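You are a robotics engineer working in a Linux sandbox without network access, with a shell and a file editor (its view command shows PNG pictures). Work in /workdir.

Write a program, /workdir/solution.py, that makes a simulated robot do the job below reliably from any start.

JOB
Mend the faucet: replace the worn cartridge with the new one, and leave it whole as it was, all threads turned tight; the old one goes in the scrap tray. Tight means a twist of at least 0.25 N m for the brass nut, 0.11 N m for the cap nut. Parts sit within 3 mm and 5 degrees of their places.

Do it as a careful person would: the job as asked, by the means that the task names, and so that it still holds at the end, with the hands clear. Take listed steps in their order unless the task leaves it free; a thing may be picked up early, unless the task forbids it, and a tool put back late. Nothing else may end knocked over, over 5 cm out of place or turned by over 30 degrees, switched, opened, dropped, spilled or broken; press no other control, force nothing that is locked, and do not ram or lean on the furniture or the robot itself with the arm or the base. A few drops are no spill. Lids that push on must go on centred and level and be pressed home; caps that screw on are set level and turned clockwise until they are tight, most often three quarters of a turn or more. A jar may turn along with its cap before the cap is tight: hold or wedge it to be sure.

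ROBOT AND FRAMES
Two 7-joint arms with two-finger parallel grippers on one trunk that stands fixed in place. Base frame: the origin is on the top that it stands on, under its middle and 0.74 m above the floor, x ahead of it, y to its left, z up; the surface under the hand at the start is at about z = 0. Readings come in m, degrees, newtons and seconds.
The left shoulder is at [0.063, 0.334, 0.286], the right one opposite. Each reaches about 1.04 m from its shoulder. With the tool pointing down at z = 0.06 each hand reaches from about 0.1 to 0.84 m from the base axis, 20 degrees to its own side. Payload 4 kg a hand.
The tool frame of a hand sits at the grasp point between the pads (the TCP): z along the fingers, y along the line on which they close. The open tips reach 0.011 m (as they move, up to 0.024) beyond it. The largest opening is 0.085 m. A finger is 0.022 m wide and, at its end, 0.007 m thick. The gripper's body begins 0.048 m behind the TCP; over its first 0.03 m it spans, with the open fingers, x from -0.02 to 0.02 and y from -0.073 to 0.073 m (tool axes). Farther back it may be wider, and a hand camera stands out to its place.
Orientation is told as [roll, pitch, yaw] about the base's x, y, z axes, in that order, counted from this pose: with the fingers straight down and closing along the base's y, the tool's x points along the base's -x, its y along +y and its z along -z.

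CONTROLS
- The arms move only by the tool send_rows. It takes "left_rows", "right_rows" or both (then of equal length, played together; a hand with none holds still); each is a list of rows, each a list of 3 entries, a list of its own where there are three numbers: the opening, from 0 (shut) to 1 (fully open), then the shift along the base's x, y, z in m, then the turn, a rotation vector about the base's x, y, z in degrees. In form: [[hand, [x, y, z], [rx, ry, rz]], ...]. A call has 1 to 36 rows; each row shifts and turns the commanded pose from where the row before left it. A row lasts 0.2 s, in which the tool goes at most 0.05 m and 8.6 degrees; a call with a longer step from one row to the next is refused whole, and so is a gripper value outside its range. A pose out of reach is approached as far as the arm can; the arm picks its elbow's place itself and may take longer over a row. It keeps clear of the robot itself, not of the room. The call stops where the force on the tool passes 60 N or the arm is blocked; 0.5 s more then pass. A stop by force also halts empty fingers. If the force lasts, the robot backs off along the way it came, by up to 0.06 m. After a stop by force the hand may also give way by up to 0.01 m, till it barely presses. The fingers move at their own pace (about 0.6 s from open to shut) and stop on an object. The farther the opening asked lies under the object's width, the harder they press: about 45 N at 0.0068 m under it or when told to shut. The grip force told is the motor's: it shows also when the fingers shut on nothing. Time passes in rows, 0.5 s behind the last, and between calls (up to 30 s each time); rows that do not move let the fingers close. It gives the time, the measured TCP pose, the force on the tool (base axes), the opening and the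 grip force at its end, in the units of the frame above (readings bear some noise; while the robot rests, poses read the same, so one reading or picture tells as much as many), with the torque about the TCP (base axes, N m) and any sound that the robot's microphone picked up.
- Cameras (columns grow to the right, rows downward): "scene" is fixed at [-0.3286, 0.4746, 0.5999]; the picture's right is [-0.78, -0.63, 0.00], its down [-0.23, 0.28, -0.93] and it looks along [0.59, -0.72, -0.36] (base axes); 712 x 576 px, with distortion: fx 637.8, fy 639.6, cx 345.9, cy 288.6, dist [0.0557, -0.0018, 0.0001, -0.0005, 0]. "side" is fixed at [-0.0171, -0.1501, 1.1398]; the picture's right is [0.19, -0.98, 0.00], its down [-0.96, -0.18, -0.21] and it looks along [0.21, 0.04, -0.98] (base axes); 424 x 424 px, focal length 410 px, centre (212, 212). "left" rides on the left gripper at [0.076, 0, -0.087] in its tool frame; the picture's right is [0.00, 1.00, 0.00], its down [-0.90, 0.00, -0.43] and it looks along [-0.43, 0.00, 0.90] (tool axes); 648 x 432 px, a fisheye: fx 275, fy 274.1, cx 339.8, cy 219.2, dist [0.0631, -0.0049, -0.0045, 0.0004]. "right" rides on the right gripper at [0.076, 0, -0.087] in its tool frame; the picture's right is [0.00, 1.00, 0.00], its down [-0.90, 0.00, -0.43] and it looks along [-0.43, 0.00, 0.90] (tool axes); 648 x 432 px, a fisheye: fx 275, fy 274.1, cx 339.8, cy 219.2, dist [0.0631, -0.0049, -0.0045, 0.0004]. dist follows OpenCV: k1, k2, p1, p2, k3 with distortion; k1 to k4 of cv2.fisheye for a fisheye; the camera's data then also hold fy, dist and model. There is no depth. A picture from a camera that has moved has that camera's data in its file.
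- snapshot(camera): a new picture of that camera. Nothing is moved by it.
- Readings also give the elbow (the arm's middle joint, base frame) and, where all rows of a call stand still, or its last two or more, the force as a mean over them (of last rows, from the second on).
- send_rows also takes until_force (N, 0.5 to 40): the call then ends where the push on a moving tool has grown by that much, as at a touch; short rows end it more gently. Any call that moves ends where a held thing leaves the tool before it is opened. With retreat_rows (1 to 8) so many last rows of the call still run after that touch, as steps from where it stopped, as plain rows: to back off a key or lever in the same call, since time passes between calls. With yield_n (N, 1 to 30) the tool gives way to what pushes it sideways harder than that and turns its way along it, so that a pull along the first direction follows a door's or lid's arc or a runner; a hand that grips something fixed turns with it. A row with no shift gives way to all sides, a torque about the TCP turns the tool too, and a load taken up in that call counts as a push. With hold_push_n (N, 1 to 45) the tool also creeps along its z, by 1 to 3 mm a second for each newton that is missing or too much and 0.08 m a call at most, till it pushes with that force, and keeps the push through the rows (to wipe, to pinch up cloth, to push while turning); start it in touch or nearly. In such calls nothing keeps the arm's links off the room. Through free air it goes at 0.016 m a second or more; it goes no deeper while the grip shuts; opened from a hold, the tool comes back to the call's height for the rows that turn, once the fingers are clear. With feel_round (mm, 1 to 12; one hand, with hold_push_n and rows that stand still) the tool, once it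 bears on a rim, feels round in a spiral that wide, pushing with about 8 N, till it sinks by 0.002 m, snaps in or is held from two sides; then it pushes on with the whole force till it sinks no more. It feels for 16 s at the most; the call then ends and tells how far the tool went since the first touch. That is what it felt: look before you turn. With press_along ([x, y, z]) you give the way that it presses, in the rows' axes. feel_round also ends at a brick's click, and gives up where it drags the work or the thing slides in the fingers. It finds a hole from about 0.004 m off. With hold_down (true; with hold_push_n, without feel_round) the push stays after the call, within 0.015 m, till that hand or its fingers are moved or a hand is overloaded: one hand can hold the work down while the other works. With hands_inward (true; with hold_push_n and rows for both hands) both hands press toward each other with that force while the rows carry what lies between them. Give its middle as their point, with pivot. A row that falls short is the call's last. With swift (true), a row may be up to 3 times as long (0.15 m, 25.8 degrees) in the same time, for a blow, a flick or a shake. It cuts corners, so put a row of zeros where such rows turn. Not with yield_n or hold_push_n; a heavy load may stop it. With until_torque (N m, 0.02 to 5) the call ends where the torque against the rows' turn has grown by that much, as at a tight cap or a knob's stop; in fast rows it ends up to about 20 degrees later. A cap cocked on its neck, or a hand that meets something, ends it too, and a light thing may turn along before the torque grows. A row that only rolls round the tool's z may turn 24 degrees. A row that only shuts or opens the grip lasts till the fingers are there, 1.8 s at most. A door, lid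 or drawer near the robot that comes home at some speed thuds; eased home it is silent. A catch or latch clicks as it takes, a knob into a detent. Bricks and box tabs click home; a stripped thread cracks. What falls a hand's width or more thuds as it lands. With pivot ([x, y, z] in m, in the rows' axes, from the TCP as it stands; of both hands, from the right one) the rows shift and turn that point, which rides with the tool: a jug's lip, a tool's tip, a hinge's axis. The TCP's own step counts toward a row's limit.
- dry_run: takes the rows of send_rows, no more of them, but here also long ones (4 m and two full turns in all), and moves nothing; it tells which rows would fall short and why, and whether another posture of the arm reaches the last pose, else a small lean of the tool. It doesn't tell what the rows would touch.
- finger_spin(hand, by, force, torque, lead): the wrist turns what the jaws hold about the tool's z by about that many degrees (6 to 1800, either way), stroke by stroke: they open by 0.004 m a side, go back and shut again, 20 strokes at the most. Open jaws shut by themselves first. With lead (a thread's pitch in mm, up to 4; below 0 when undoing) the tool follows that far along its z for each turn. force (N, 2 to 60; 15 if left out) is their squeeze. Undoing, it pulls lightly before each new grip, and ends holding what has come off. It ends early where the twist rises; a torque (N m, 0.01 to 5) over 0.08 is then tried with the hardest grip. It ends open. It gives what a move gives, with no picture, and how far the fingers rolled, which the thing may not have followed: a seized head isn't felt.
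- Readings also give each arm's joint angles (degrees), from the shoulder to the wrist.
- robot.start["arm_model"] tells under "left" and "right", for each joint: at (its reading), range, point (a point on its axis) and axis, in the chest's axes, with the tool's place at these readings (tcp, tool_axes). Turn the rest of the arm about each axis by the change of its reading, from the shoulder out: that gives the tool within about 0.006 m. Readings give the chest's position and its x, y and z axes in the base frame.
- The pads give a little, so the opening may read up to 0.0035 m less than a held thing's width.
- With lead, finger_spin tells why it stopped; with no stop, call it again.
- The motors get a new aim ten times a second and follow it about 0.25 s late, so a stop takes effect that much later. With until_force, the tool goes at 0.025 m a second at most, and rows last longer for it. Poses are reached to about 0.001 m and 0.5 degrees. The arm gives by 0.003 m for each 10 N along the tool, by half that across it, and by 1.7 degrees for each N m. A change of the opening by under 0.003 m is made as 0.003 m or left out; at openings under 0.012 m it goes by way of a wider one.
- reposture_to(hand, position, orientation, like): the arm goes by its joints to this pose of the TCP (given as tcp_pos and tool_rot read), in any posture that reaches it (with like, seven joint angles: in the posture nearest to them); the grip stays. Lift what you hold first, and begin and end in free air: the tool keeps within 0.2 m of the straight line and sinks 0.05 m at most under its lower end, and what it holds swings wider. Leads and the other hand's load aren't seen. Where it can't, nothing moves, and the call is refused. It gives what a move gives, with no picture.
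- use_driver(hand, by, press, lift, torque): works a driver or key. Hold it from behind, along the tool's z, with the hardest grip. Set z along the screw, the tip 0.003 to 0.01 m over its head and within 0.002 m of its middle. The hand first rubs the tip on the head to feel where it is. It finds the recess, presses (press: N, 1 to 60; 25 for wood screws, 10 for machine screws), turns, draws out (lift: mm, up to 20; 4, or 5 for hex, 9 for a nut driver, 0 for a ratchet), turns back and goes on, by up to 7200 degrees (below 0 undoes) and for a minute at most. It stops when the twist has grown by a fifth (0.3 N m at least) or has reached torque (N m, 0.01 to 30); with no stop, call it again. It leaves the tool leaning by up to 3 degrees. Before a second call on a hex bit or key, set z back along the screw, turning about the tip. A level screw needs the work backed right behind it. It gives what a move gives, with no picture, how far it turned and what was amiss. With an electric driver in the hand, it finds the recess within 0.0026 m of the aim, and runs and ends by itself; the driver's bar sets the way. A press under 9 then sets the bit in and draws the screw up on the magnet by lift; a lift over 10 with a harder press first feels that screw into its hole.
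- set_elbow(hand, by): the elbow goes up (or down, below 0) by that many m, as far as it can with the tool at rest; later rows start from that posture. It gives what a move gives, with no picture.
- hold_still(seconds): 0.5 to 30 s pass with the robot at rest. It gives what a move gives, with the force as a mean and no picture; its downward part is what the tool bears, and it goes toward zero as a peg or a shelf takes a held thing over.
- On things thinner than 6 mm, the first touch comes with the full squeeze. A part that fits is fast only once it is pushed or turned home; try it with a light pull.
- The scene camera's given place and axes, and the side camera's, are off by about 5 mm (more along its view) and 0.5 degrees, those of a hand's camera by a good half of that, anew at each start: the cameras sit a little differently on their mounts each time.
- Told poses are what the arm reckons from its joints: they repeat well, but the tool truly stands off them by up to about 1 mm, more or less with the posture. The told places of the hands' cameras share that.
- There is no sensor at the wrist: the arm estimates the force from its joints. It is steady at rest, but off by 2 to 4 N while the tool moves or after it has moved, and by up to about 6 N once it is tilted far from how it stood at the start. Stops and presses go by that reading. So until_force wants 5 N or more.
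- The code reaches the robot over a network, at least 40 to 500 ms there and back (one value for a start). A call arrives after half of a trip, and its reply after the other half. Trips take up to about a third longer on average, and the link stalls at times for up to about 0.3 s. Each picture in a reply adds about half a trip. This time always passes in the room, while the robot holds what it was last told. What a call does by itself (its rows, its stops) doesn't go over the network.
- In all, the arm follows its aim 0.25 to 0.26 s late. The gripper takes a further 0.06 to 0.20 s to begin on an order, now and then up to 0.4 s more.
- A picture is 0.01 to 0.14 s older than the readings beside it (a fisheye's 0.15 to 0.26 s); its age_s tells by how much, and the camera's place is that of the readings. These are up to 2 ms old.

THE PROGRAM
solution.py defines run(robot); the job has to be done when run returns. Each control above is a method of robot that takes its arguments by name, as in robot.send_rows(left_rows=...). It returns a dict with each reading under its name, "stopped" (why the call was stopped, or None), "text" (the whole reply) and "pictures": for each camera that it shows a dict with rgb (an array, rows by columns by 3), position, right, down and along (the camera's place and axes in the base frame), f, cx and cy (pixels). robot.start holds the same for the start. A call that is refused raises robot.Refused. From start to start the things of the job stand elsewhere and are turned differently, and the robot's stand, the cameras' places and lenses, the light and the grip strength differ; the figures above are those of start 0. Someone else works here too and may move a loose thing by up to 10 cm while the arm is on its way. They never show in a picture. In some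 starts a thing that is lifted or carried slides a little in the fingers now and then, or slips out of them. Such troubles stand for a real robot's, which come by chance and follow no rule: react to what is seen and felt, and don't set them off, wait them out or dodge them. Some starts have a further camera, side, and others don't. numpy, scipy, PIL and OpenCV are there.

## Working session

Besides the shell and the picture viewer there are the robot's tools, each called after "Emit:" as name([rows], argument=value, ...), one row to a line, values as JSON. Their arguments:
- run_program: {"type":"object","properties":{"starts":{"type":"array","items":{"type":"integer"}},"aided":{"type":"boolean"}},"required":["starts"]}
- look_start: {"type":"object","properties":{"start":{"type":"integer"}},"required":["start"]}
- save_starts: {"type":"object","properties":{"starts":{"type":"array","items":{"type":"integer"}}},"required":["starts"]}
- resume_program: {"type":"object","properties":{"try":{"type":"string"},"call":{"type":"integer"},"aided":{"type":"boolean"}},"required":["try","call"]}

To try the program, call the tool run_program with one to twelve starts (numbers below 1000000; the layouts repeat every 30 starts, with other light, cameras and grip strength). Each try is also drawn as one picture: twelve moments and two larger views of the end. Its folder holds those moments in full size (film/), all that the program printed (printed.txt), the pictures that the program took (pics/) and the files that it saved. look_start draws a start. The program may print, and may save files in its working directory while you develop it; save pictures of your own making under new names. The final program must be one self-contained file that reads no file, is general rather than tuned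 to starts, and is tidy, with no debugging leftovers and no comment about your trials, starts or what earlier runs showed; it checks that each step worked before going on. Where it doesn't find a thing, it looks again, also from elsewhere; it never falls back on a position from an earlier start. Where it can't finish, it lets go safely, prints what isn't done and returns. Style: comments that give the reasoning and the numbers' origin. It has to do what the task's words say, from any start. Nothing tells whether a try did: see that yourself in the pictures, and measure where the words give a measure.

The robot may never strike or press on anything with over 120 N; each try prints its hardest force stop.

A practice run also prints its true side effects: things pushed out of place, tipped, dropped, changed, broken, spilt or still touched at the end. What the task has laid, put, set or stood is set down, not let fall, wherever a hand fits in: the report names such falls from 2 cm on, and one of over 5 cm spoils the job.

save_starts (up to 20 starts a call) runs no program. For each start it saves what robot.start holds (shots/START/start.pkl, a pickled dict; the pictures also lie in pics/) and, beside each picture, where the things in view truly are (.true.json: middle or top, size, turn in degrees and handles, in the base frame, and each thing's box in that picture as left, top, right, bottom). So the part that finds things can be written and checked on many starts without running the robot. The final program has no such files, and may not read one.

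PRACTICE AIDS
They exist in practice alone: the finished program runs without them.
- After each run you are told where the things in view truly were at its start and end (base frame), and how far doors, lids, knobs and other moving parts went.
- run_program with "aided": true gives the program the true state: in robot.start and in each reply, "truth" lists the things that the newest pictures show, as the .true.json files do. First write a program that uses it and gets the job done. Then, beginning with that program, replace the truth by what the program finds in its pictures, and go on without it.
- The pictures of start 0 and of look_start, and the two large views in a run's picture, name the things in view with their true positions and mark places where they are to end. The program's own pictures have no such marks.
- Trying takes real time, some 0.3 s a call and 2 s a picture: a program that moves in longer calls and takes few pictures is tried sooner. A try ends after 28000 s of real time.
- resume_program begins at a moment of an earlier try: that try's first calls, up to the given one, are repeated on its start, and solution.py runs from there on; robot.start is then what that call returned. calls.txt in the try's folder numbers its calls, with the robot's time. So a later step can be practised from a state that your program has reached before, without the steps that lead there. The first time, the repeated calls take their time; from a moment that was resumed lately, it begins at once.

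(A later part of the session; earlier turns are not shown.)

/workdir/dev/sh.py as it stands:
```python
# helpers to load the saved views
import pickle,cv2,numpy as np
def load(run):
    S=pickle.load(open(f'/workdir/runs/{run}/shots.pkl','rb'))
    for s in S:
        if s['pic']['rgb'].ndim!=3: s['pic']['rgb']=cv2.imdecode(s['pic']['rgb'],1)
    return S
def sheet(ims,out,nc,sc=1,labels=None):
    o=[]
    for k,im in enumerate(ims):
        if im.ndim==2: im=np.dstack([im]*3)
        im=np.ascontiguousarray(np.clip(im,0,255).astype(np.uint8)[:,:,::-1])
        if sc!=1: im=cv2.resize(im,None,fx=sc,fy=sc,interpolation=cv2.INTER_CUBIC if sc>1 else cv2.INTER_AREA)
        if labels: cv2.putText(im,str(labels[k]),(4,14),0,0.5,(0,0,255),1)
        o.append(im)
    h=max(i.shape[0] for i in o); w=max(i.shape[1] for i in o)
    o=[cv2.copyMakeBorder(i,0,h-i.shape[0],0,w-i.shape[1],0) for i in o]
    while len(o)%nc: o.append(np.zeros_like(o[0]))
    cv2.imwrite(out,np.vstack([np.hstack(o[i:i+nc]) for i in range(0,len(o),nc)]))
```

Emit:
run_program(starts=[90,91,92,93,94,95,96,97,98,99], aided=false)

```text
start 90: the program ran to its end; ended at 616 s after 276 calls; force stops 0; side effects: none; picture: runs/016_start90/film.png
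truly, at the start (base frame, m): new cartridge middle [0.089, -0.229, 0.05], turned 107.0 degrees; trim dome middle [0.275, -0.2, 0.145], turned -90.0 degrees; faucet lever middle [0.275, -0.162, 0.176], turned -90.0 degrees; cap nut middle [0.275, -0.2, 0.197], turned -90.0 degrees; scrap top [0.376, -0.348, 0.004], turned -123.0 degrees; leaflet middle [0.554, -0.003, 0.133], turned -79.0 degrees; scrap tray middle [0.376, -0.348, 0.016], turned -123.0 degrees; supply hose carton middle [0.65, -0.47, 0.038], turned -85.0 degrees
truly, at the end (base frame, m): new cartridge middle [0.275, -0.2, 0.148], turned 62.0 degrees; trim dome middle [0.275, -0.2, 0.145], turned -105.0 degrees; faucet lever middle [0.275, -0.163, 0.176], turned -89.0 degrees; cap nut middle [0.275, -0.2, 0.197], turned -24.0 degrees; worn cartridge middle [0.374, -0.344, 0.054], turned -120.0 degrees; scrap top [0.376, -0.348, 0.004], turned -123.0 degrees; scrap tray middle [0.376, -0.348, 0.016], turned -123.0 degrees; leaflet middle [0.554, -0.003, 0.133], turned -79.0 degrees
The faucet is mended.

start 91: the program ran to its end; ended at 622 s after 272 calls; force stops 0; side effects: none; picture: runs/016_start91/film.png
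truly, at the start (base frame, m): new cartridge middle [0.226, 0.006, 0.05], turned 70.0 degrees; trim dome middle [0.275, 0.15, 0.145], turned -90.0 degrees; faucet lever middle [0.275, 0.188, 0.176], turned -90.0 degrees; cap nut middle [0.275, 0.15, 0.197], turned -90.0 degrees; scrap top [0.052, 0.163, 0.004], turned -121.0 degrees; leaflet middle [0.562, 0.374, 0.133], turned -91.0 degrees
truly, at the end (base frame, m): new cartridge middle [0.275, 0.15, 0.148], turned 69.0 degrees; trim dome middle [0.275, 0.15, 0.145], turned -90.0 degrees; faucet lever middle [0.276, 0.187, 0.176], turned -91.0 degrees; cap nut middle [0.275, 0.15, 0.197], turned -28.0 degrees; worn cartridge middle [0.054, 0.16, 0.054], turned -104.0 degrees; scrap top [0.052, 0.163, 0.004], turned -121.0 degrees; scrap tray middle [0.052, 0.163, 0.016], turned -121.0 degrees; leaflet middle [0.562, 0.374, 0.133], turned -91.0 degrees
The faucet is mended.

start 92: the program ran to its end; ended at 597 s after 278 calls; force stops 0; side effects: none; picture: runs/016_start92/film.png
truly, at the start (base frame, m): new cartridge middle [0.457, -0.095, 0.05], turned 6.0 degrees; trim dome middle [0.325, -0.1, 0.145], turned -90.0 degrees; faucet lever middle [0.325, -0.062, 0.176], turned -90.0 degrees; cap nut middle [0.325, -0.1, 0.197], turned -90.0 degrees; scrap top [0.357, -0.332, 0.004], turned -91.0 degrees; scrap tray middle [0.357, -0.332, 0.016], turned -91.0 degrees; leaflet middle [0.635, 0.055, 0.133], turned -79.0 degrees
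truly, at the end (base frame, m): new cartridge middle [0.325, -0.1, 0.148], turned 21.0 degrees; trim dome middle [0.325, -0.1, 0.145], turned -89.0 degrees; faucet lever middle [0.326, -0.063, 0.176], turned -91.0 degrees; cap nut middle [0.325, -0.1, 0.197], turned -15.0 degrees; worn cartridge middle [0.358, -0.328, 0.054], turned -135.0 degrees; scrap top [0.357, -0.332, 0.004], turned -91.0 degrees; scrap tray middle [0.357, -0.332, 0.016], turned -91.0 degrees; leaflet middle [0.635, 0.055, 0.133], turned -79.0 degrees
The faucet is mended.

start 93: the program ran to its end; ended at 721 s after 338 calls; force stops 0; side effects: none; picture: runs/016_start93/film.png
truly, at the start (base frame, m): new cartridge middle [0.166, -0.375, 0.05], turned 156.0 degrees; trim dome middle [0.225, -0.15, 0.145], turned -90.0 degrees; faucet lever middle [0.225, -0.112, 0.176], turned -90.0 degrees; cap nut middle [0.225, -0.15, 0.197], turned -90.0 degrees; scrap top [0.402, -0.3, 0.004], turned -86.0 degrees; leaflet middle [0.533, 0.112, 0.133], turned -101.0 degrees
truly, at the end (base frame, m): new cartridge middle [0.225, -0.15, 0.148], turned -129.0 degrees; trim dome middle [0.225, -0.15, 0.145], turned -109.0 degrees; faucet lever middle [0.225, -0.113, 0.176], turned -89.0 degrees; cap nut middle [0.225, -0.15, 0.197], turned -10.0 degrees; worn cartridge middle [0.403, -0.299, 0.054], turned -124.0 degrees; scrap top [0.402, -0.3, 0.004], turned -86.0 degrees; scrap tray middle [0.402, -0.3, 0.016], turned -86.0 degrees
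worn cartridge: it slipped out of the fingers
The faucet is mended.

start 94: the program ran to its end; ended at 735 s after 299 calls; force stops 0; side effects: none; picture: runs/016_start94/film.png
truly, at the start (base frame, m): new cartridge middle [0.225, -0.363, 0.05], turned 159.0 degrees; trim dome middle [0.175, -0.2, 0.145], turned -90.0 degrees; faucet lever middle [0.175, -0.162, 0.176], turned -90.0 degrees; cap nut middle [0.175, -0.2, 0.197], turned -90.0 degrees; scrap top [0.341, -0.416, 0.004], turned -116.0 degrees; leaflet middle [0.44, -0.025, 0.133], turned -105.0 degrees; scrap tray middle [0.341, -0.416, 0.016], turned -116.0 degrees; supply hose carton middle [0.55, -0.47, 0.038], turned -85.0 degrees
truly, at the end (base frame, m): new cartridge middle [0.175, -0.2, 0.148], turned -141.0 degrees; trim dome middle [0.175, -0.2, 0.145], turned -90.0 degrees; faucet lever middle [0.176, -0.163, 0.176], turned -91.0 degrees; cap nut middle [0.175, -0.2, 0.197], turned -29.0 degrees; worn cartridge middle [0.338, -0.412, 0.054], turned -150.0 degrees; scrap top [0.341, -0.416, 0.004], turned -116.0 degrees; leaflet middle [0.44, -0.025, 0.133], turned -105.0 degrees; scrap tray middle [0.341, -0.416, 0.016], turned -116.0 degrees
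The faucet is mended.

start 95: the program ran to its end; ended at 611 s after 285 calls; force stops 0; side effects: none; picture: runs/016_start95/film.png
truly, at the start (base frame, m): new cartridge middle [0.283, -0.001, 0.05], turned 162.0 degrees; trim dome middle [0.325, 0.1, 0.145], turned -90.0 degrees; faucet lever middle [0.325, 0.138, 0.176], turned -90.0 degrees; cap nut middle [0.325, 0.1, 0.197], turned -90.0 degrees; scrap top [0.326, -0.153, 0.004], turned -79.0 degrees; scrap tray middle [0.326, -0.153, 0.016], turned -79.0 degrees
truly, at the end (base frame, m): new cartridge middle [0.325, 0.1, 0.148], turned 161.0 degrees; trim dome middle [0.325, 0.1, 0.145], turned -90.0 degrees; faucet lever middle [0.326, 0.137, 0.176], turned -91.0 degrees; cap nut middle [0.325, 0.1, 0.197], turned -27.0 degrees; worn cartridge middle [0.325, -0.148, 0.054], turned -108.0 degrees; scrap top [0.326, -0.153, 0.004], turned -79.0 degrees; scrap tray middle [0.326, -0.153, 0.016], turned -79.0 degrees; leaflet middle [0.628, 0.248, 0.133], turned -85.0 degrees
The faucet is mended.

start 96: the program ran to its end; ended at 689 s after 299 calls; force stops 0; side effects: none; picture: runs/016_start96/film.png
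truly, at the start (base frame, m): new cartridge middle [0.139, -0.232, 0.05], turned -20.0 degrees; trim dome middle [0.225, -0.1, 0.145], turned -90.0 degrees; faucet lever middle [0.225, -0.062, 0.176], turned -90.0 degrees; cap nut middle [0.225, -0.1, 0.197], turned -90.0 degrees; scrap top [0.251, -0.292, 0.004], turned -109.0 degrees
truly, at the end (base frame, m): new cartridge middle [0.225, -0.1, 0.148], turned -21.0 degrees; trim dome middle [0.225, -0.1, 0.145], turned -91.0 degrees; faucet lever middle [0.225, -0.063, 0.176], turned -91.0 degrees; cap nut middle [0.225, -0.1, 0.197], turned -28.0 degrees; worn cartridge middle [0.254, -0.288, 0.054], turned -137.0 degrees; scrap top [0.251, -0.292, 0.004], turned -109.0 degrees; scrap tray middle [0.251, -0.292, 0.016], turned -109.0 degrees
The faucet is mended.

start 97: the program ran to its end; ended at 586 s after 278 calls; force stops 0; side effects: none; picture: runs/016_start97/film.png
truly, at the start (base frame, m): new cartridge middle [0.217, -0.103, 0.05], turned 168.0 degrees; trim dome middle [0.325, -0.1, 0.145], turned -90.0 degrees; faucet lever middle [0.325, -0.062, 0.176], turned -90.0 degrees; cap nut middle [0.325, -0.1, 0.197], turned -90.0 degrees; scrap top [0.319, -0.324, 0.004], turned -156.0 degrees; leaflet middle [0.62, 0.212, 0.133], turned -90.0 degrees; scrap tray middle [0.319, -0.324, 0.016], turned -156.0 degrees
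truly, at the end (base frame, m): new cartridge middle [0.325, -0.1, 0.148], turned 152.0 degrees; trim dome middle [0.325, -0.1, 0.145], turned -90.0 degrees; faucet lever middle [0.325, -0.062, 0.176], turned -89.0 degrees; cap nut middle [0.325, -0.1, 0.197], turned -25.0 degrees; worn cartridge middle [0.318, -0.32, 0.054], turned -125.0 degrees; scrap top [0.319, -0.324, 0.004], turned -156.0 degrees; scrap tray middle [0.319, -0.324, 0.016], turned -156.0 degrees
The faucet is mended.

start 98: the program ran to its end; ended at 624 s after 274 calls; force stops 0; side effects: none; picture: runs/016_start98/film.png
truly, at the start (base frame, m): new cartridge middle [0.404, -0.218, 0.05], turned 168.0 degrees; trim dome middle [0.275, -0.25, 0.145], turned -90.0 degrees; faucet lever middle [0.275, -0.212, 0.176], turned -90.0 degrees; cap nut middle [0.275, -0.25, 0.197], turned -90.0 degrees; scrap top [0.296, -0.548, 0.004], turned -65.0 degrees; leaflet middle [0.546, 0.057, 0.133], turned -92.0 degrees; scrap tray middle [0.296, -0.548, 0.016], turned -65.0 degrees
truly, at the end (base frame, m): new cartridge middle [0.275, -0.25, 0.148], turned 167.0 degrees; trim dome middle [0.275, -0.25, 0.145], turned -91.0 degrees; faucet lever middle [0.275, -0.212, 0.176], turned -90.0 degrees; cap nut middle [0.275, -0.25, 0.197], turned -32.0 degrees; worn cartridge middle [0.3, -0.541, 0.054], turned -158.0 degrees; scrap top [0.296, -0.548, 0.004], turned -65.0 degrees; scrap tray middle [0.296, -0.548, 0.016], turned -65.0 degrees
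The faucet is mended.

start 99: the program ran to its end; ended at 605 s after 291 calls; force stops 0; side effects: none; picture: runs/016_start99/film.png
truly, at the start (base frame, m): new cartridge middle [0.261, -0.366, 0.05], turned 79.0 degrees; trim dome middle [0.275, -0.25, 0.145], turned -90.0 degrees; faucet lever middle [0.275, -0.212, 0.176], turned -90.0 degrees; cap nut middle [0.275, -0.25, 0.197], turned -90.0 degrees; scrap top [0.316, -0.524, 0.004], turned -87.0 degrees; leaflet middle [0.544, -0.034, 0.133], turned -86.0 degrees; scrap tray middle [0.316, -0.524, 0.016], turned -87.0 degrees; supply hose carton middle [0.65, -0.52, 0.038], turned -85.0 degrees
truly, at the end (base frame, m): new cartridge middle [0.275, -0.25, 0.148], turned 112.0 degrees; trim dome middle [0.275, -0.25, 0.145], turned -90.0 degrees; faucet lever middle [0.274, -0.213, 0.176], turned -89.0 degrees; cap nut middle [0.275, -0.25, 0.197], turned -28.0 degrees; worn cartridge middle [0.315, -0.52, 0.054], turned -151.0 degrees; scrap top [0.316, -0.524, 0.004], turned -87.0 degrees; leaflet middle [0.544, -0.034, 0.133], turned -86.0 degrees; scrap tray middle [0.316, -0.524, 0.016], turned -87.0 degrees
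lever: it slipped out of the fingers
The faucet is mended.
```

View /workdir/runs/016_start93/film.png

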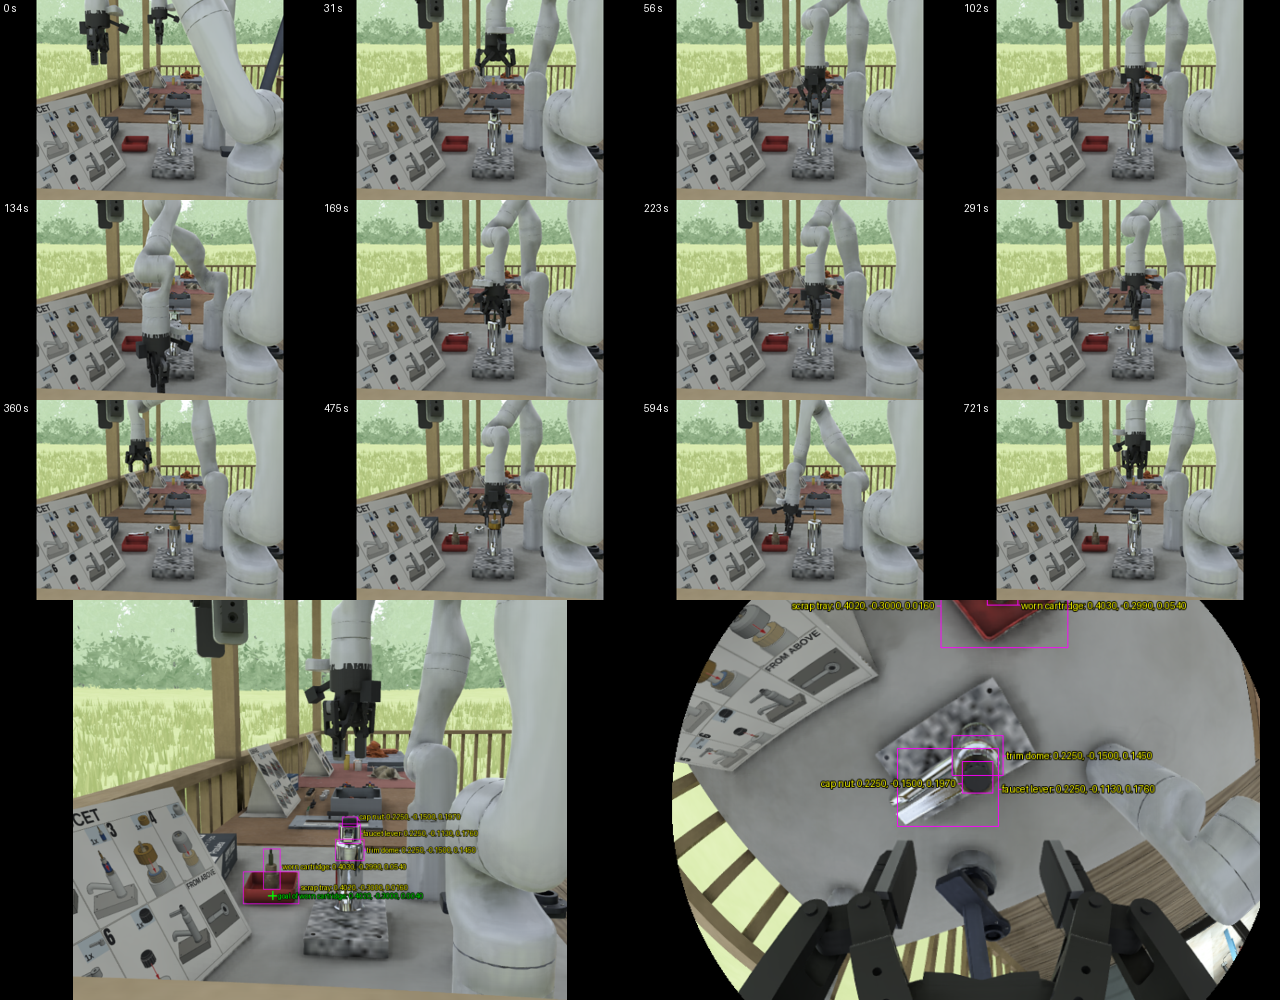

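```bash
cd /workdir; cp solution.py bak/solution_016.py; ls runs/016_start93; grep -n -i "left the\|thud\|stopped" runs/016_start93/calls.txt | head -20; sed -n 1,5p runs/016_start93/calls.txt | cut -c1-250
```

```text
calls.txt
film
film.png
pics
printed.txt
solution.py
1 1.0 s send_rows
2 8.8 s reposture_to
3 9.6 s send_rows
4 18.1 s reposture_to
5 19.6 s send_rows
```

```bash
cd /workdir; cat dev/v1.py; echo ------; cat dev/t_lie.py; echo -----; cat dev/stat.py; ls runs | tr '\n' ' '
```

```text
import sys,time,glob; sys.path.insert(0,'/workdir/dev')
from sh import *
for f in sorted(glob.glob('/workdir/src/[0-4]*.py')): exec(compile(open(f).read(),f,'exec'))
np.set_printoptions(precision=2,suppress=True,linewidth=170)
def mk(s,mount=None): return View(s['pic'],s['tool'],s['gap'],s['mount'] if mount is None else mount)
def truth(s,name):
    for t in s['truth'] or []:
        if t['name']==name: return t
def crop(view,entries,size=70,sc=4,centre=None,gain=1):
    pts=[view.project(placed(pose,shape.edges(view,pose)[0])) for shape,pose in entries]
    c=np.round(np.vstack(pts).mean(0) if centre is None else centre).astype(int)
    M=np.array([[sc,0,(size-c[0])*sc],[0,sc,(size-c[1])*sc]],float)
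    im=np.clip(cv2.warpAffine(view.rgb,M,(int(2*size*sc),int(2*size*sc)),flags=cv2.INTER_CUBIC)*gain,0,255).astype(np.uint8)
    for P in pts:
        for p in P: cv2.circle(im,tuple(np.round((M@[*p,1])*8).astype(int)),6,(255,0,255),-1,cv2.LINE_AA,3)
    return im
import re,ast
TNS={'cap nut':CAP,'lever':LEVER,'dome':DOME,'brass nut':NUT,'worn cartridge':WORN,'new cartridge':NEW}
def drops(runs):
    """(run, part name, truth dict, [shot indices])"""
    out=[]
    for d in runs:
        L=open(f'/workdir/runs/{d}/log.txt').read().splitlines(); last=None
        for i,l in enumerate(L):
            s=l.strip()
            if s.startswith('SHOT'): last=int(s.split()[1])
            if s.startswith('DROP'):
                name=re.match(r'DROP (.*?) \d',s)[1]; t=ast.literal_eval(s[s.index('{'):]); ks=[last]
                for m in L[i+1:]:
                    m=m.strip()
                    if m.startswith('SHOT'): ks.append(int(m.split()[1]))
                    if m.startswith('TAKE') or len(ks)>=3: break
                out.append((d,name,t,ks))
    return out
R15=[f'015_start{n}' for n in (0,2,3,5,7,8,9,11,12,13,17,19)]
------
exec(open('/workdir/dev/v1.py').read())
from multiprocessing import Pool
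D=drops(R15)
def one(d):
    S=load(d); out=[]
    for dd,n,t,ks in D:
        if dd!=d or len(ks)<3 or t['centre'][2]<0: continue
        if len(sys.argv)>1 and n[:3] not in sys.argv[1:]: continue
        part=TNS[n]; c=np.array(t['centre']); lvl=0.004 if abs(c[2]-0.021)<0.0015 else 0
        V=[mk(S[k]) for k in ks[1:]]
        if max(np.linalg.norm(v.tool[:2,3]-c[:2]) for v in V)>0.2: continue
        pts=(grid((0.03,0.03),0.0035)+[c[0]+0.007,c[1]-0.005,lvl]).reshape(-1,3)
        t0=time.time(); F=find_loose(V,part,pts); dt=time.time()-t0
        by={}
        for p,s in F:
            k=int(round(angle_between(p[:3,2],UP))); by.setdefault(k,[]).append((round(s,2),p))
        if not F: out.append((n,d[9:],t['tilt'],'none',None)); continue
        p,s=max(F,key=lambda e:e[1])
        mid=placed(p,[0.0375*(part is LEVER),0,part.height/2]); err=np.linalg.norm(mid[:2]-c[:2])*1e3
        ok=abs(angle_between(p[:3,2],UP)-t['tilt'])<15
        txt='%s err %.1f '%('ok ' if ok else 'BAD',err)+' '.join('%d:%s'%(k,sorted([float(x[0]) for x in v])[::-1][:2]) for k,v in by.items())+' %.1fs'%dt
        out.append((n,d[9:],t['tilt'],txt,crop(V[0],[(part.shape,p)],size=32 if part in(CAP,NUT,DOME) else 52,sc=3 if part in(CAP,NUT,DOME) else 96/52)))
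    return out
if __name__=='__main__':
    R=sorted(sum(Pool(2).map(one,R15),[]),key=lambda r:(r[0],r[2]))
    for r in R: print(r[0][:4],*r[1:4])
    R=[r for r in R if r[4] is not None and r[2]>15]
    sheet([r[4] for r in R],'/workdir/tmp/a.png',8,1,['%s %s'%(r[1],r[2]) for r in R])
-----
import sys,re,glob,numpy as np
def num(s): return [float(x) for x in re.findall(r'-?\d+\.?\d*',s)]
for d in sorted(glob.glob(f'/workdir/runs/{sys.argv[1]}_start*'),key=lambda d:int(d.split('start')[1])):
    L=open(d+'/log.txt').read().splitlines(); o=[]; cur=None; mode=sys.argv[2]
    j3=max(abs(num(l.split(' j ')[1])[2]) for l in L[6:] if ' j [' in l)
    for i,l in enumerate(L):
        s=l.strip()
        if s.startswith('FIT '): cur=s[4:7]
        if mode=='see':
            if s.startswith('find_faucet'): o.append('F'+re.search(r'score (\S+)',s)[1])
            if s.startswith('calibrate') and 'TRUE' in s: n=num(s); o.append('cal%.1f,%.1f'%(n[0]-n[5]*1e3,n[1]-n[6]*1e3))
            if s.startswith('find_tray') and 'None' not in s: n=num(s); o.append('tr%.0f'%np.hypot(n[0]-n[5]*1e3,n[1]-n[6]*1e3))
            elif s.startswith('find_tray'): o.append('trNone')
            if s.startswith('find_standing') and 'None' not in s: o.append(s[14:15]+re.search(r'share 0(\S+)',s)[1][1:])
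            if s.startswith('find_in_hand'): o.append('h'+re.search(r'share 0(\S+)',s)[1][1:])
        if mode=='fit':
            if s.startswith('FIT '): o.append('| '+cur)
            if s.startswith('find_in_hand'):
                n=num(s)
                if abs(n[2])>2.2 or abs(n[4])>2.5 or abs(n[0])>1.8: o.append('SLIDE(%s %.1f %.1f %.0f)'%(s[13:16],n[0],n[2],n[4]))
            if s.startswith('FEEL'): a,b=num(L[i-1]),num(L[i+1]); o.append('feel(%.1f,%.1f,%.1f)'%tuple(np.subtract(b[1:4],a[1:4])))
            if s.startswith('find_on_faucet'): o.append('y%.1f'%(num(s)[3]-90))
            if 'snap' in s and s.startswith('t '): o.append('snap')
            if s.startswith('SEARCH') or s.startswith('PRINT') and 'mended' not in s: o.append(s)
        if mode=='tq':
            if s.startswith('SCREW_ON'):
                k=i+1; T=[]
                while L[k].startswith(l[:len(l)-len(s)]+' '): T.append(num(L[k])); k+=1
                o.append('\n   '+cur+' g%.0f '%T[-1][15]+' '.join('%.2f'%t[13] for t in T[17:] if t[15]>10))
    print(d.split('start')[1],'j3max %d'%j3,' '.join(o))
003_start7 004_start7 005_start7 006_start7 007_start7 008_start7 009_start2 009_start7 010_start0 010_start1 010_start10 010_start14 010_start18 010_start20 010_start22 010_start26 010_start3 010_start4 010_start6 010_start8 011_start1 011_start22 011_start4 011_start6 012_start30 012_start31 012_start34 012_start38 012_start39 012_start43 012_start44 012_start48 012_start50 012_start52 012_start53 012_start56 013_start38 014_start62 014_start63 014_start65 014_start66 014_start67 014_start69 014_start70 014_start71 014_start72 014_start75 014_start76 014_start77 015_start0 015_start11 015_start12 015_start13 015_start17 015_start19 015_start2 015_start3 015_start5 015_start7 015_start8 015_start9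 016_start90 016_start91 016_start92 016_start93 016_start94 016_start95 016_start96 016_start97 016_start98 016_start99 
```

```bash
cd /workdir; cat dev/sh.py; time python dev/t_lie.py 2>&1 | tail -90
```

```text
# helpers to load the saved views
import pickle,cv2,numpy as np
def load(run):
    S=pickle.load(open(f'/workdir/runs/{run}/shots.pkl','rb'))
    for s in S:
        if s['pic']['rgb'].ndim!=3: s['pic']['rgb']=cv2.imdecode(s['pic']['rgb'],1)
    return S
def sheet(ims,out,nc,sc=1,labels=None):
    o=[]
    for k,im in enumerate(ims):
        if im.ndim==2: im=np.dstack([im]*3)
        im=np.ascontiguousarray(np.clip(im,0,255).astype(np.uint8)[:,:,::-1])
        if sc!=1: im=cv2.resize(im,None,fx=sc,fy=sc,interpolation=cv2.INTER_CUBIC if sc>1 else cv2.INTER_AREA)
        if labels: cv2.putText(im,str(labels[k]),(4,14),0,0.5,(0,0,255),1)
        o.append(im)
    h=max(i.shape[0] for i in o); w=max(i.shape[1] for i in o)
    o=[cv2.copyMakeBorder(i,0,h-i.shape[0],0,w-i.shape[1],0) for i in o]
    while len(o)%nc: o.append(np.zeros_like(o[0]))
    cv2.imwrite(out,np.vstack([np.hstack(o[i:i+nc]) for i in range(0,len(o),nc)]))
bras 0 0 ok  err 0.3 0:[0.76, 0.76] 90:[0.35, 0.29] 180:[0.57, 0.57] 0.3s
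bras 0 0 ok  err 0.1 0:[0.73, 0.73] 90:[0.32, 0.27] 180:[0.57, 0.43] 0.3s
bras 3 0 ok  err 0.7 0:[0.88, 0.87] 90:[0.23, 0.22] 180:[0.58, 0.46] 0.3s
bras 3 0 ok  err 0.1 0:[0.83, 0.83] 90:[0.27, 0.25] 180:[0.58, 0.57] 0.3s
bras 8 0 ok  err 0.6 0:[0.83, 0.83] 90:[0.27, 0.23] 180:[0.56, 0.56] 0.4s
bras 8 0 ok  err 0.8 0:[0.85, 0.85] 90:[0.27, 0.26] 180:[0.57, 0.57] 0.4s
bras 11 0 ok  err 2.3 0:[0.81, 0.8] 90:[0.24, 0.24] 180:[0.53, 0.52] 0.4s
bras 12 0 ok  err 1.9 0:[0.77, 0.77] 90:[0.26, 0.2] 180:[0.54, 0.54] 0.4s
bras 12 0 ok  err 2.1 0:[0.73, 0.72] 90:[0.28, 0.27] 180:[0.5, 0.48] 0.4s
bras 17 0 ok  err 0.4 0:[0.84, 0.84] 90:[0.2, 0.19] 180:[0.56, 0.55] 0.3s
bras 17 0 ok  err 0.3 0:[0.84, 0.84] 90:[0.22, 0.2] 180:[0.58, 0.58] 0.3s
bras 13 21 BAD err 0.3 0:[0.45] 90:[0.26, 0.22] 180:[0.29] 0.3s
bras 19 90 ok  err 0.7 0:[0.27, 0.26] 90:[0.57, 0.56] 180:[0.25, 0.24] 0.4s
bras 5 180 ok  err 1.3 0:[0.4, 0.32] 90:[0.3, 0.28] 180:[0.76, 0.33] 0.3s
bras 7 180 ok  err 0.8 0:[0.48, 0.44] 90:[0.26, 0.25] 180:[0.73, 0.72] 0.3s
cap  0 0 ok  err 0.2 0:[0.66, 0.64] 90:[0.28, 0.27] 180:[0.66, 0.65] 0.3s
cap  5 0 BAD err 1.8 0:[0.58, 0.57] 90:[0.31, 0.28] 180:[0.67, 0.67] 0.2s
cap  7 0 BAD err 1.3 0:[0.66, 0.66] 90:[0.33, 0.28] 180:[0.71, 0.71] 0.2s
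cap  7 0 BAD err 1.1 0:[0.66, 0.65] 90:[0.31, 0.3] 180:[0.69, 0.69] 0.2s
cap  8 0 BAD err 1.8 0:[0.68, 0.67] 90:[0.34, 0.29] 180:[0.68, 0.68] 0.3s
cap  8 0 BAD err 1.5 0:[0.7, 0.69] 90:[0.38, 0.32] 180:[0.71, 0.71] 0.2s
cap  11 0 BAD err 3.6 0:[0.69, 0.69] 90:[0.27, 0.24] 180:[0.7, 0.7] 0.3s
cap  11 0 BAD err 3.2 0:[0.66, 0.65] 90:[0.31, 0.31] 180:[0.67, 0.65] 0.3s
cap  0 90 ok  err 0.6 0:[0.4, 0.38] 90:[0.51, 0.44] 180:[0.41, 0.4] 0.3s
cap  19 90 ok  err 0.1 0:[0.29, 0.28] 90:[0.55, 0.47] 180:[0.36, 0.35] 0.3s
cap  9 180 ok  err 0.5 0:[0.38, 0.38] 90:[0.34, 0.2] 180:[0.69, 0.69] 0.3s
cap  12 180 BAD err 0.4 0:[0.54, 0.52] 90:[0.28, 0.19] 180:[0.49, 0.48] 0.3s
cap  17 180 ok  err 0.8 0:[0.4, 0.4] 90:[0.39, 0.21] 180:[0.75, 0.25] 0.3s
dome 0 0 ok  err 1.6 0:[0.51, 0.44] 180:[0.37, 0.35] 0.2s
dome 0 0 BAD err 8.0 0:[0.42, 0.42] 180:[0.48, 0.47] 0.2s
dome 5 0 ok  err 1.5 0:[0.44, 0.44] 180:[0.38, 0.32] 0.2s
dome 7 0 ok  err 0.3 0:[0.79, 0.79] 180:[0.44, 0.41] 0.2s
dome 7 0 ok  err 1.1 0:[0.6, 0.6] 180:[0.39, 0.38] 0.2s
dome 8 0 ok  err 0.9 0:[0.73, 0.72] 180:[0.42, 0.42] 0.2s
dome 19 0 ok  err 1.3 0:[0.48, 0.48] 180:[0.36, 0.33] 0.2s
dome 19 0 ok  err 0.2 0:[0.44, 0.44] 180:[0.41, 0.4] 0.2s
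dome 11 142 BAD err 1.5 0:[0.45, 0.38] 180:[0.56, 0.38] 0.2s
dome 3 180 ok  err 0.5 0:[0.4, 0.35] 180:[0.68, 0.5] 0.2s
dome 8 180 ok  err 0.3 0:[0.4, 0.39] 180:[0.58, 0.57] 0.2s
dome 12 180 ok  err 1.1 0:[0.38, 0.37] 180:[0.57, 0.56] 0.2s
dome 17 180 ok  err 0.4 0:[0.51, 0.41] 180:[0.68, 0.68] 0.2s
leve 9 0 ok  err 0.5 0:[0.66, 0.66] 11:[0.59, 0.58] 180:[0.51, 0.5] 90:[0.34, 0.31] 1.6s
leve 9 0 ok  err 1.6 0:[0.59, 0.39] 11:[0.55, 0.49] 180:[0.51, 0.39] 90:[0.3, 0.29] 2.1s
leve 0 11 ok  err 1.5 0:[0.65, 0.55] 11:[0.71, 0.69] 180:[0.61, 0.6] 90:[0.42, 0.38] 1.7s
leve 3 11 ok  err 1.4 0:[0.39, 0.3] 11:[0.63, 0.46] 180:[0.45, 0.39] 90:[0.33, 0.31] 1.7s
leve 3 11 ok  err 1.2 0:[0.73, 0.73] 11:[0.83, 0.83] 180:[0.65, 0.64] 90:[0.46, 0.33] 1.5s
leve 17 11 ok  err 1.8 0:[0.76, 0.76] 11:[0.74, 0.73] 180:[0.72, 0.71] 90:[0.43, 0.4] 1.6s
leve 19 11 ok  err 1.2 0:[0.5, 0.49] 11:[0.57, 0.44] 180:[0.5, 0.32] 90:[0.29, 0.28] 1.7s
leve 5 90 ok  err 0.8 0:[0.34, 0.32] 11:[0.33, 0.32] 180:[0.33, 0.31] 90:[0.46, 0.41] 1.8s
leve 8 90 ok  err 1.2 0:[0.37, 0.35] 11:[0.41, 0.37] 180:[0.43, 0.38] 90:[0.58, 0.48] 2.0s
leve 11 90 ok  err 2.9 0:[0.4, 0.36] 11:[0.33, 0.32] 180:[0.37, 0.36] 90:[0.61, 0.56] 2.2s
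leve 7 180 ok  err 1.4 0:[0.57, 0.55] 11:[0.55, 0.45] 180:[0.62, 0.62] 90:[0.33, 0.31] 1.7s
leve 17 180 ok  err 0.5 0:[0.6, 0.6] 11:[0.63, 0.63] 180:[0.7, 0.55] 90:[0.42, 0.41] 1.7s
leve 19 180 ok  err 1.4 0:[0.54, 0.53] 11:[0.56, 0.48] 180:[0.64, 0.61] 90:[0.45, 0.38] 1.9s
new  3 90 ok  err 1.2 0:[0.24, 0.2] 90:[0.6, 0.36] 0.4s
new  5 90 BAD err 19.2 0:[0.25, 0.21] 90:[0.25, 0.23] 0.4s
new  7 90 ok  err 5.9 0:[0.23, 0.22] 90:[0.24, 0.23] 0.4s
new  8 90 ok  err 2.5 0:[0.25, 0.24] 90:[0.44, 0.42] 0.5s
new  11 90 BAD err 8.0 0:[0.26, 0.22] 90:[0.23, 0.22] 0.5s
new  12 90 ok  err 0.7 0:[0.26, 0.16] 90:[0.59, 0.58] 0.5s
new  13 90 ok  err 0.8 0:[0.19, 0.15] 90:[0.56, 0.42] 0.5s
new  17 90 ok  err 0.8 0:[0.27, 0.23] 90:[0.7, 0.26] 0.4s
worn 19 0 ok  err 0.7 0:[0.65, 0.65] 90:[0.21, 0.19] 0.4s
worn 0 90 ok  err 0.9 0:[0.26, 0.23] 90:[0.56, 0.49] 0.4s
worn 3 90 ok  err 0.8 0:[0.24, 0.24] 90:[0.58, 0.45] 0.4s
worn 5 90 ok  err 0.1 0:[0.29, 0.25] 90:[0.47, 0.45] 0.4s
worn 7 90 ok  err 0.4 0:[0.28, 0.25] 90:[0.54, 0.53] 0.4s
worn 8 90 ok  err 0.7 0:[0.31, 0.29] 90:[0.74, 0.73] 0.7s
worn 12 90 ok  err 1.8 0:[0.24, 0.21] 90:[0.51, 0.5] 0.5s
worn 13 90 ok  err 1.6 0:[0.21, 0.2] 90:[0.53, 0.33] 0.5s
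worn 17 90 ok  err 0.3 0:[0.28, 0.27] 90:[0.66, 0.4] 0.4s
worn 19 90 ok  err 0.7 0:[0.23, 0.21] 90:[0.48, 0.47] 0.5s
real	0m29.341s
user	0m46.436s
sys	0m0.426s
```

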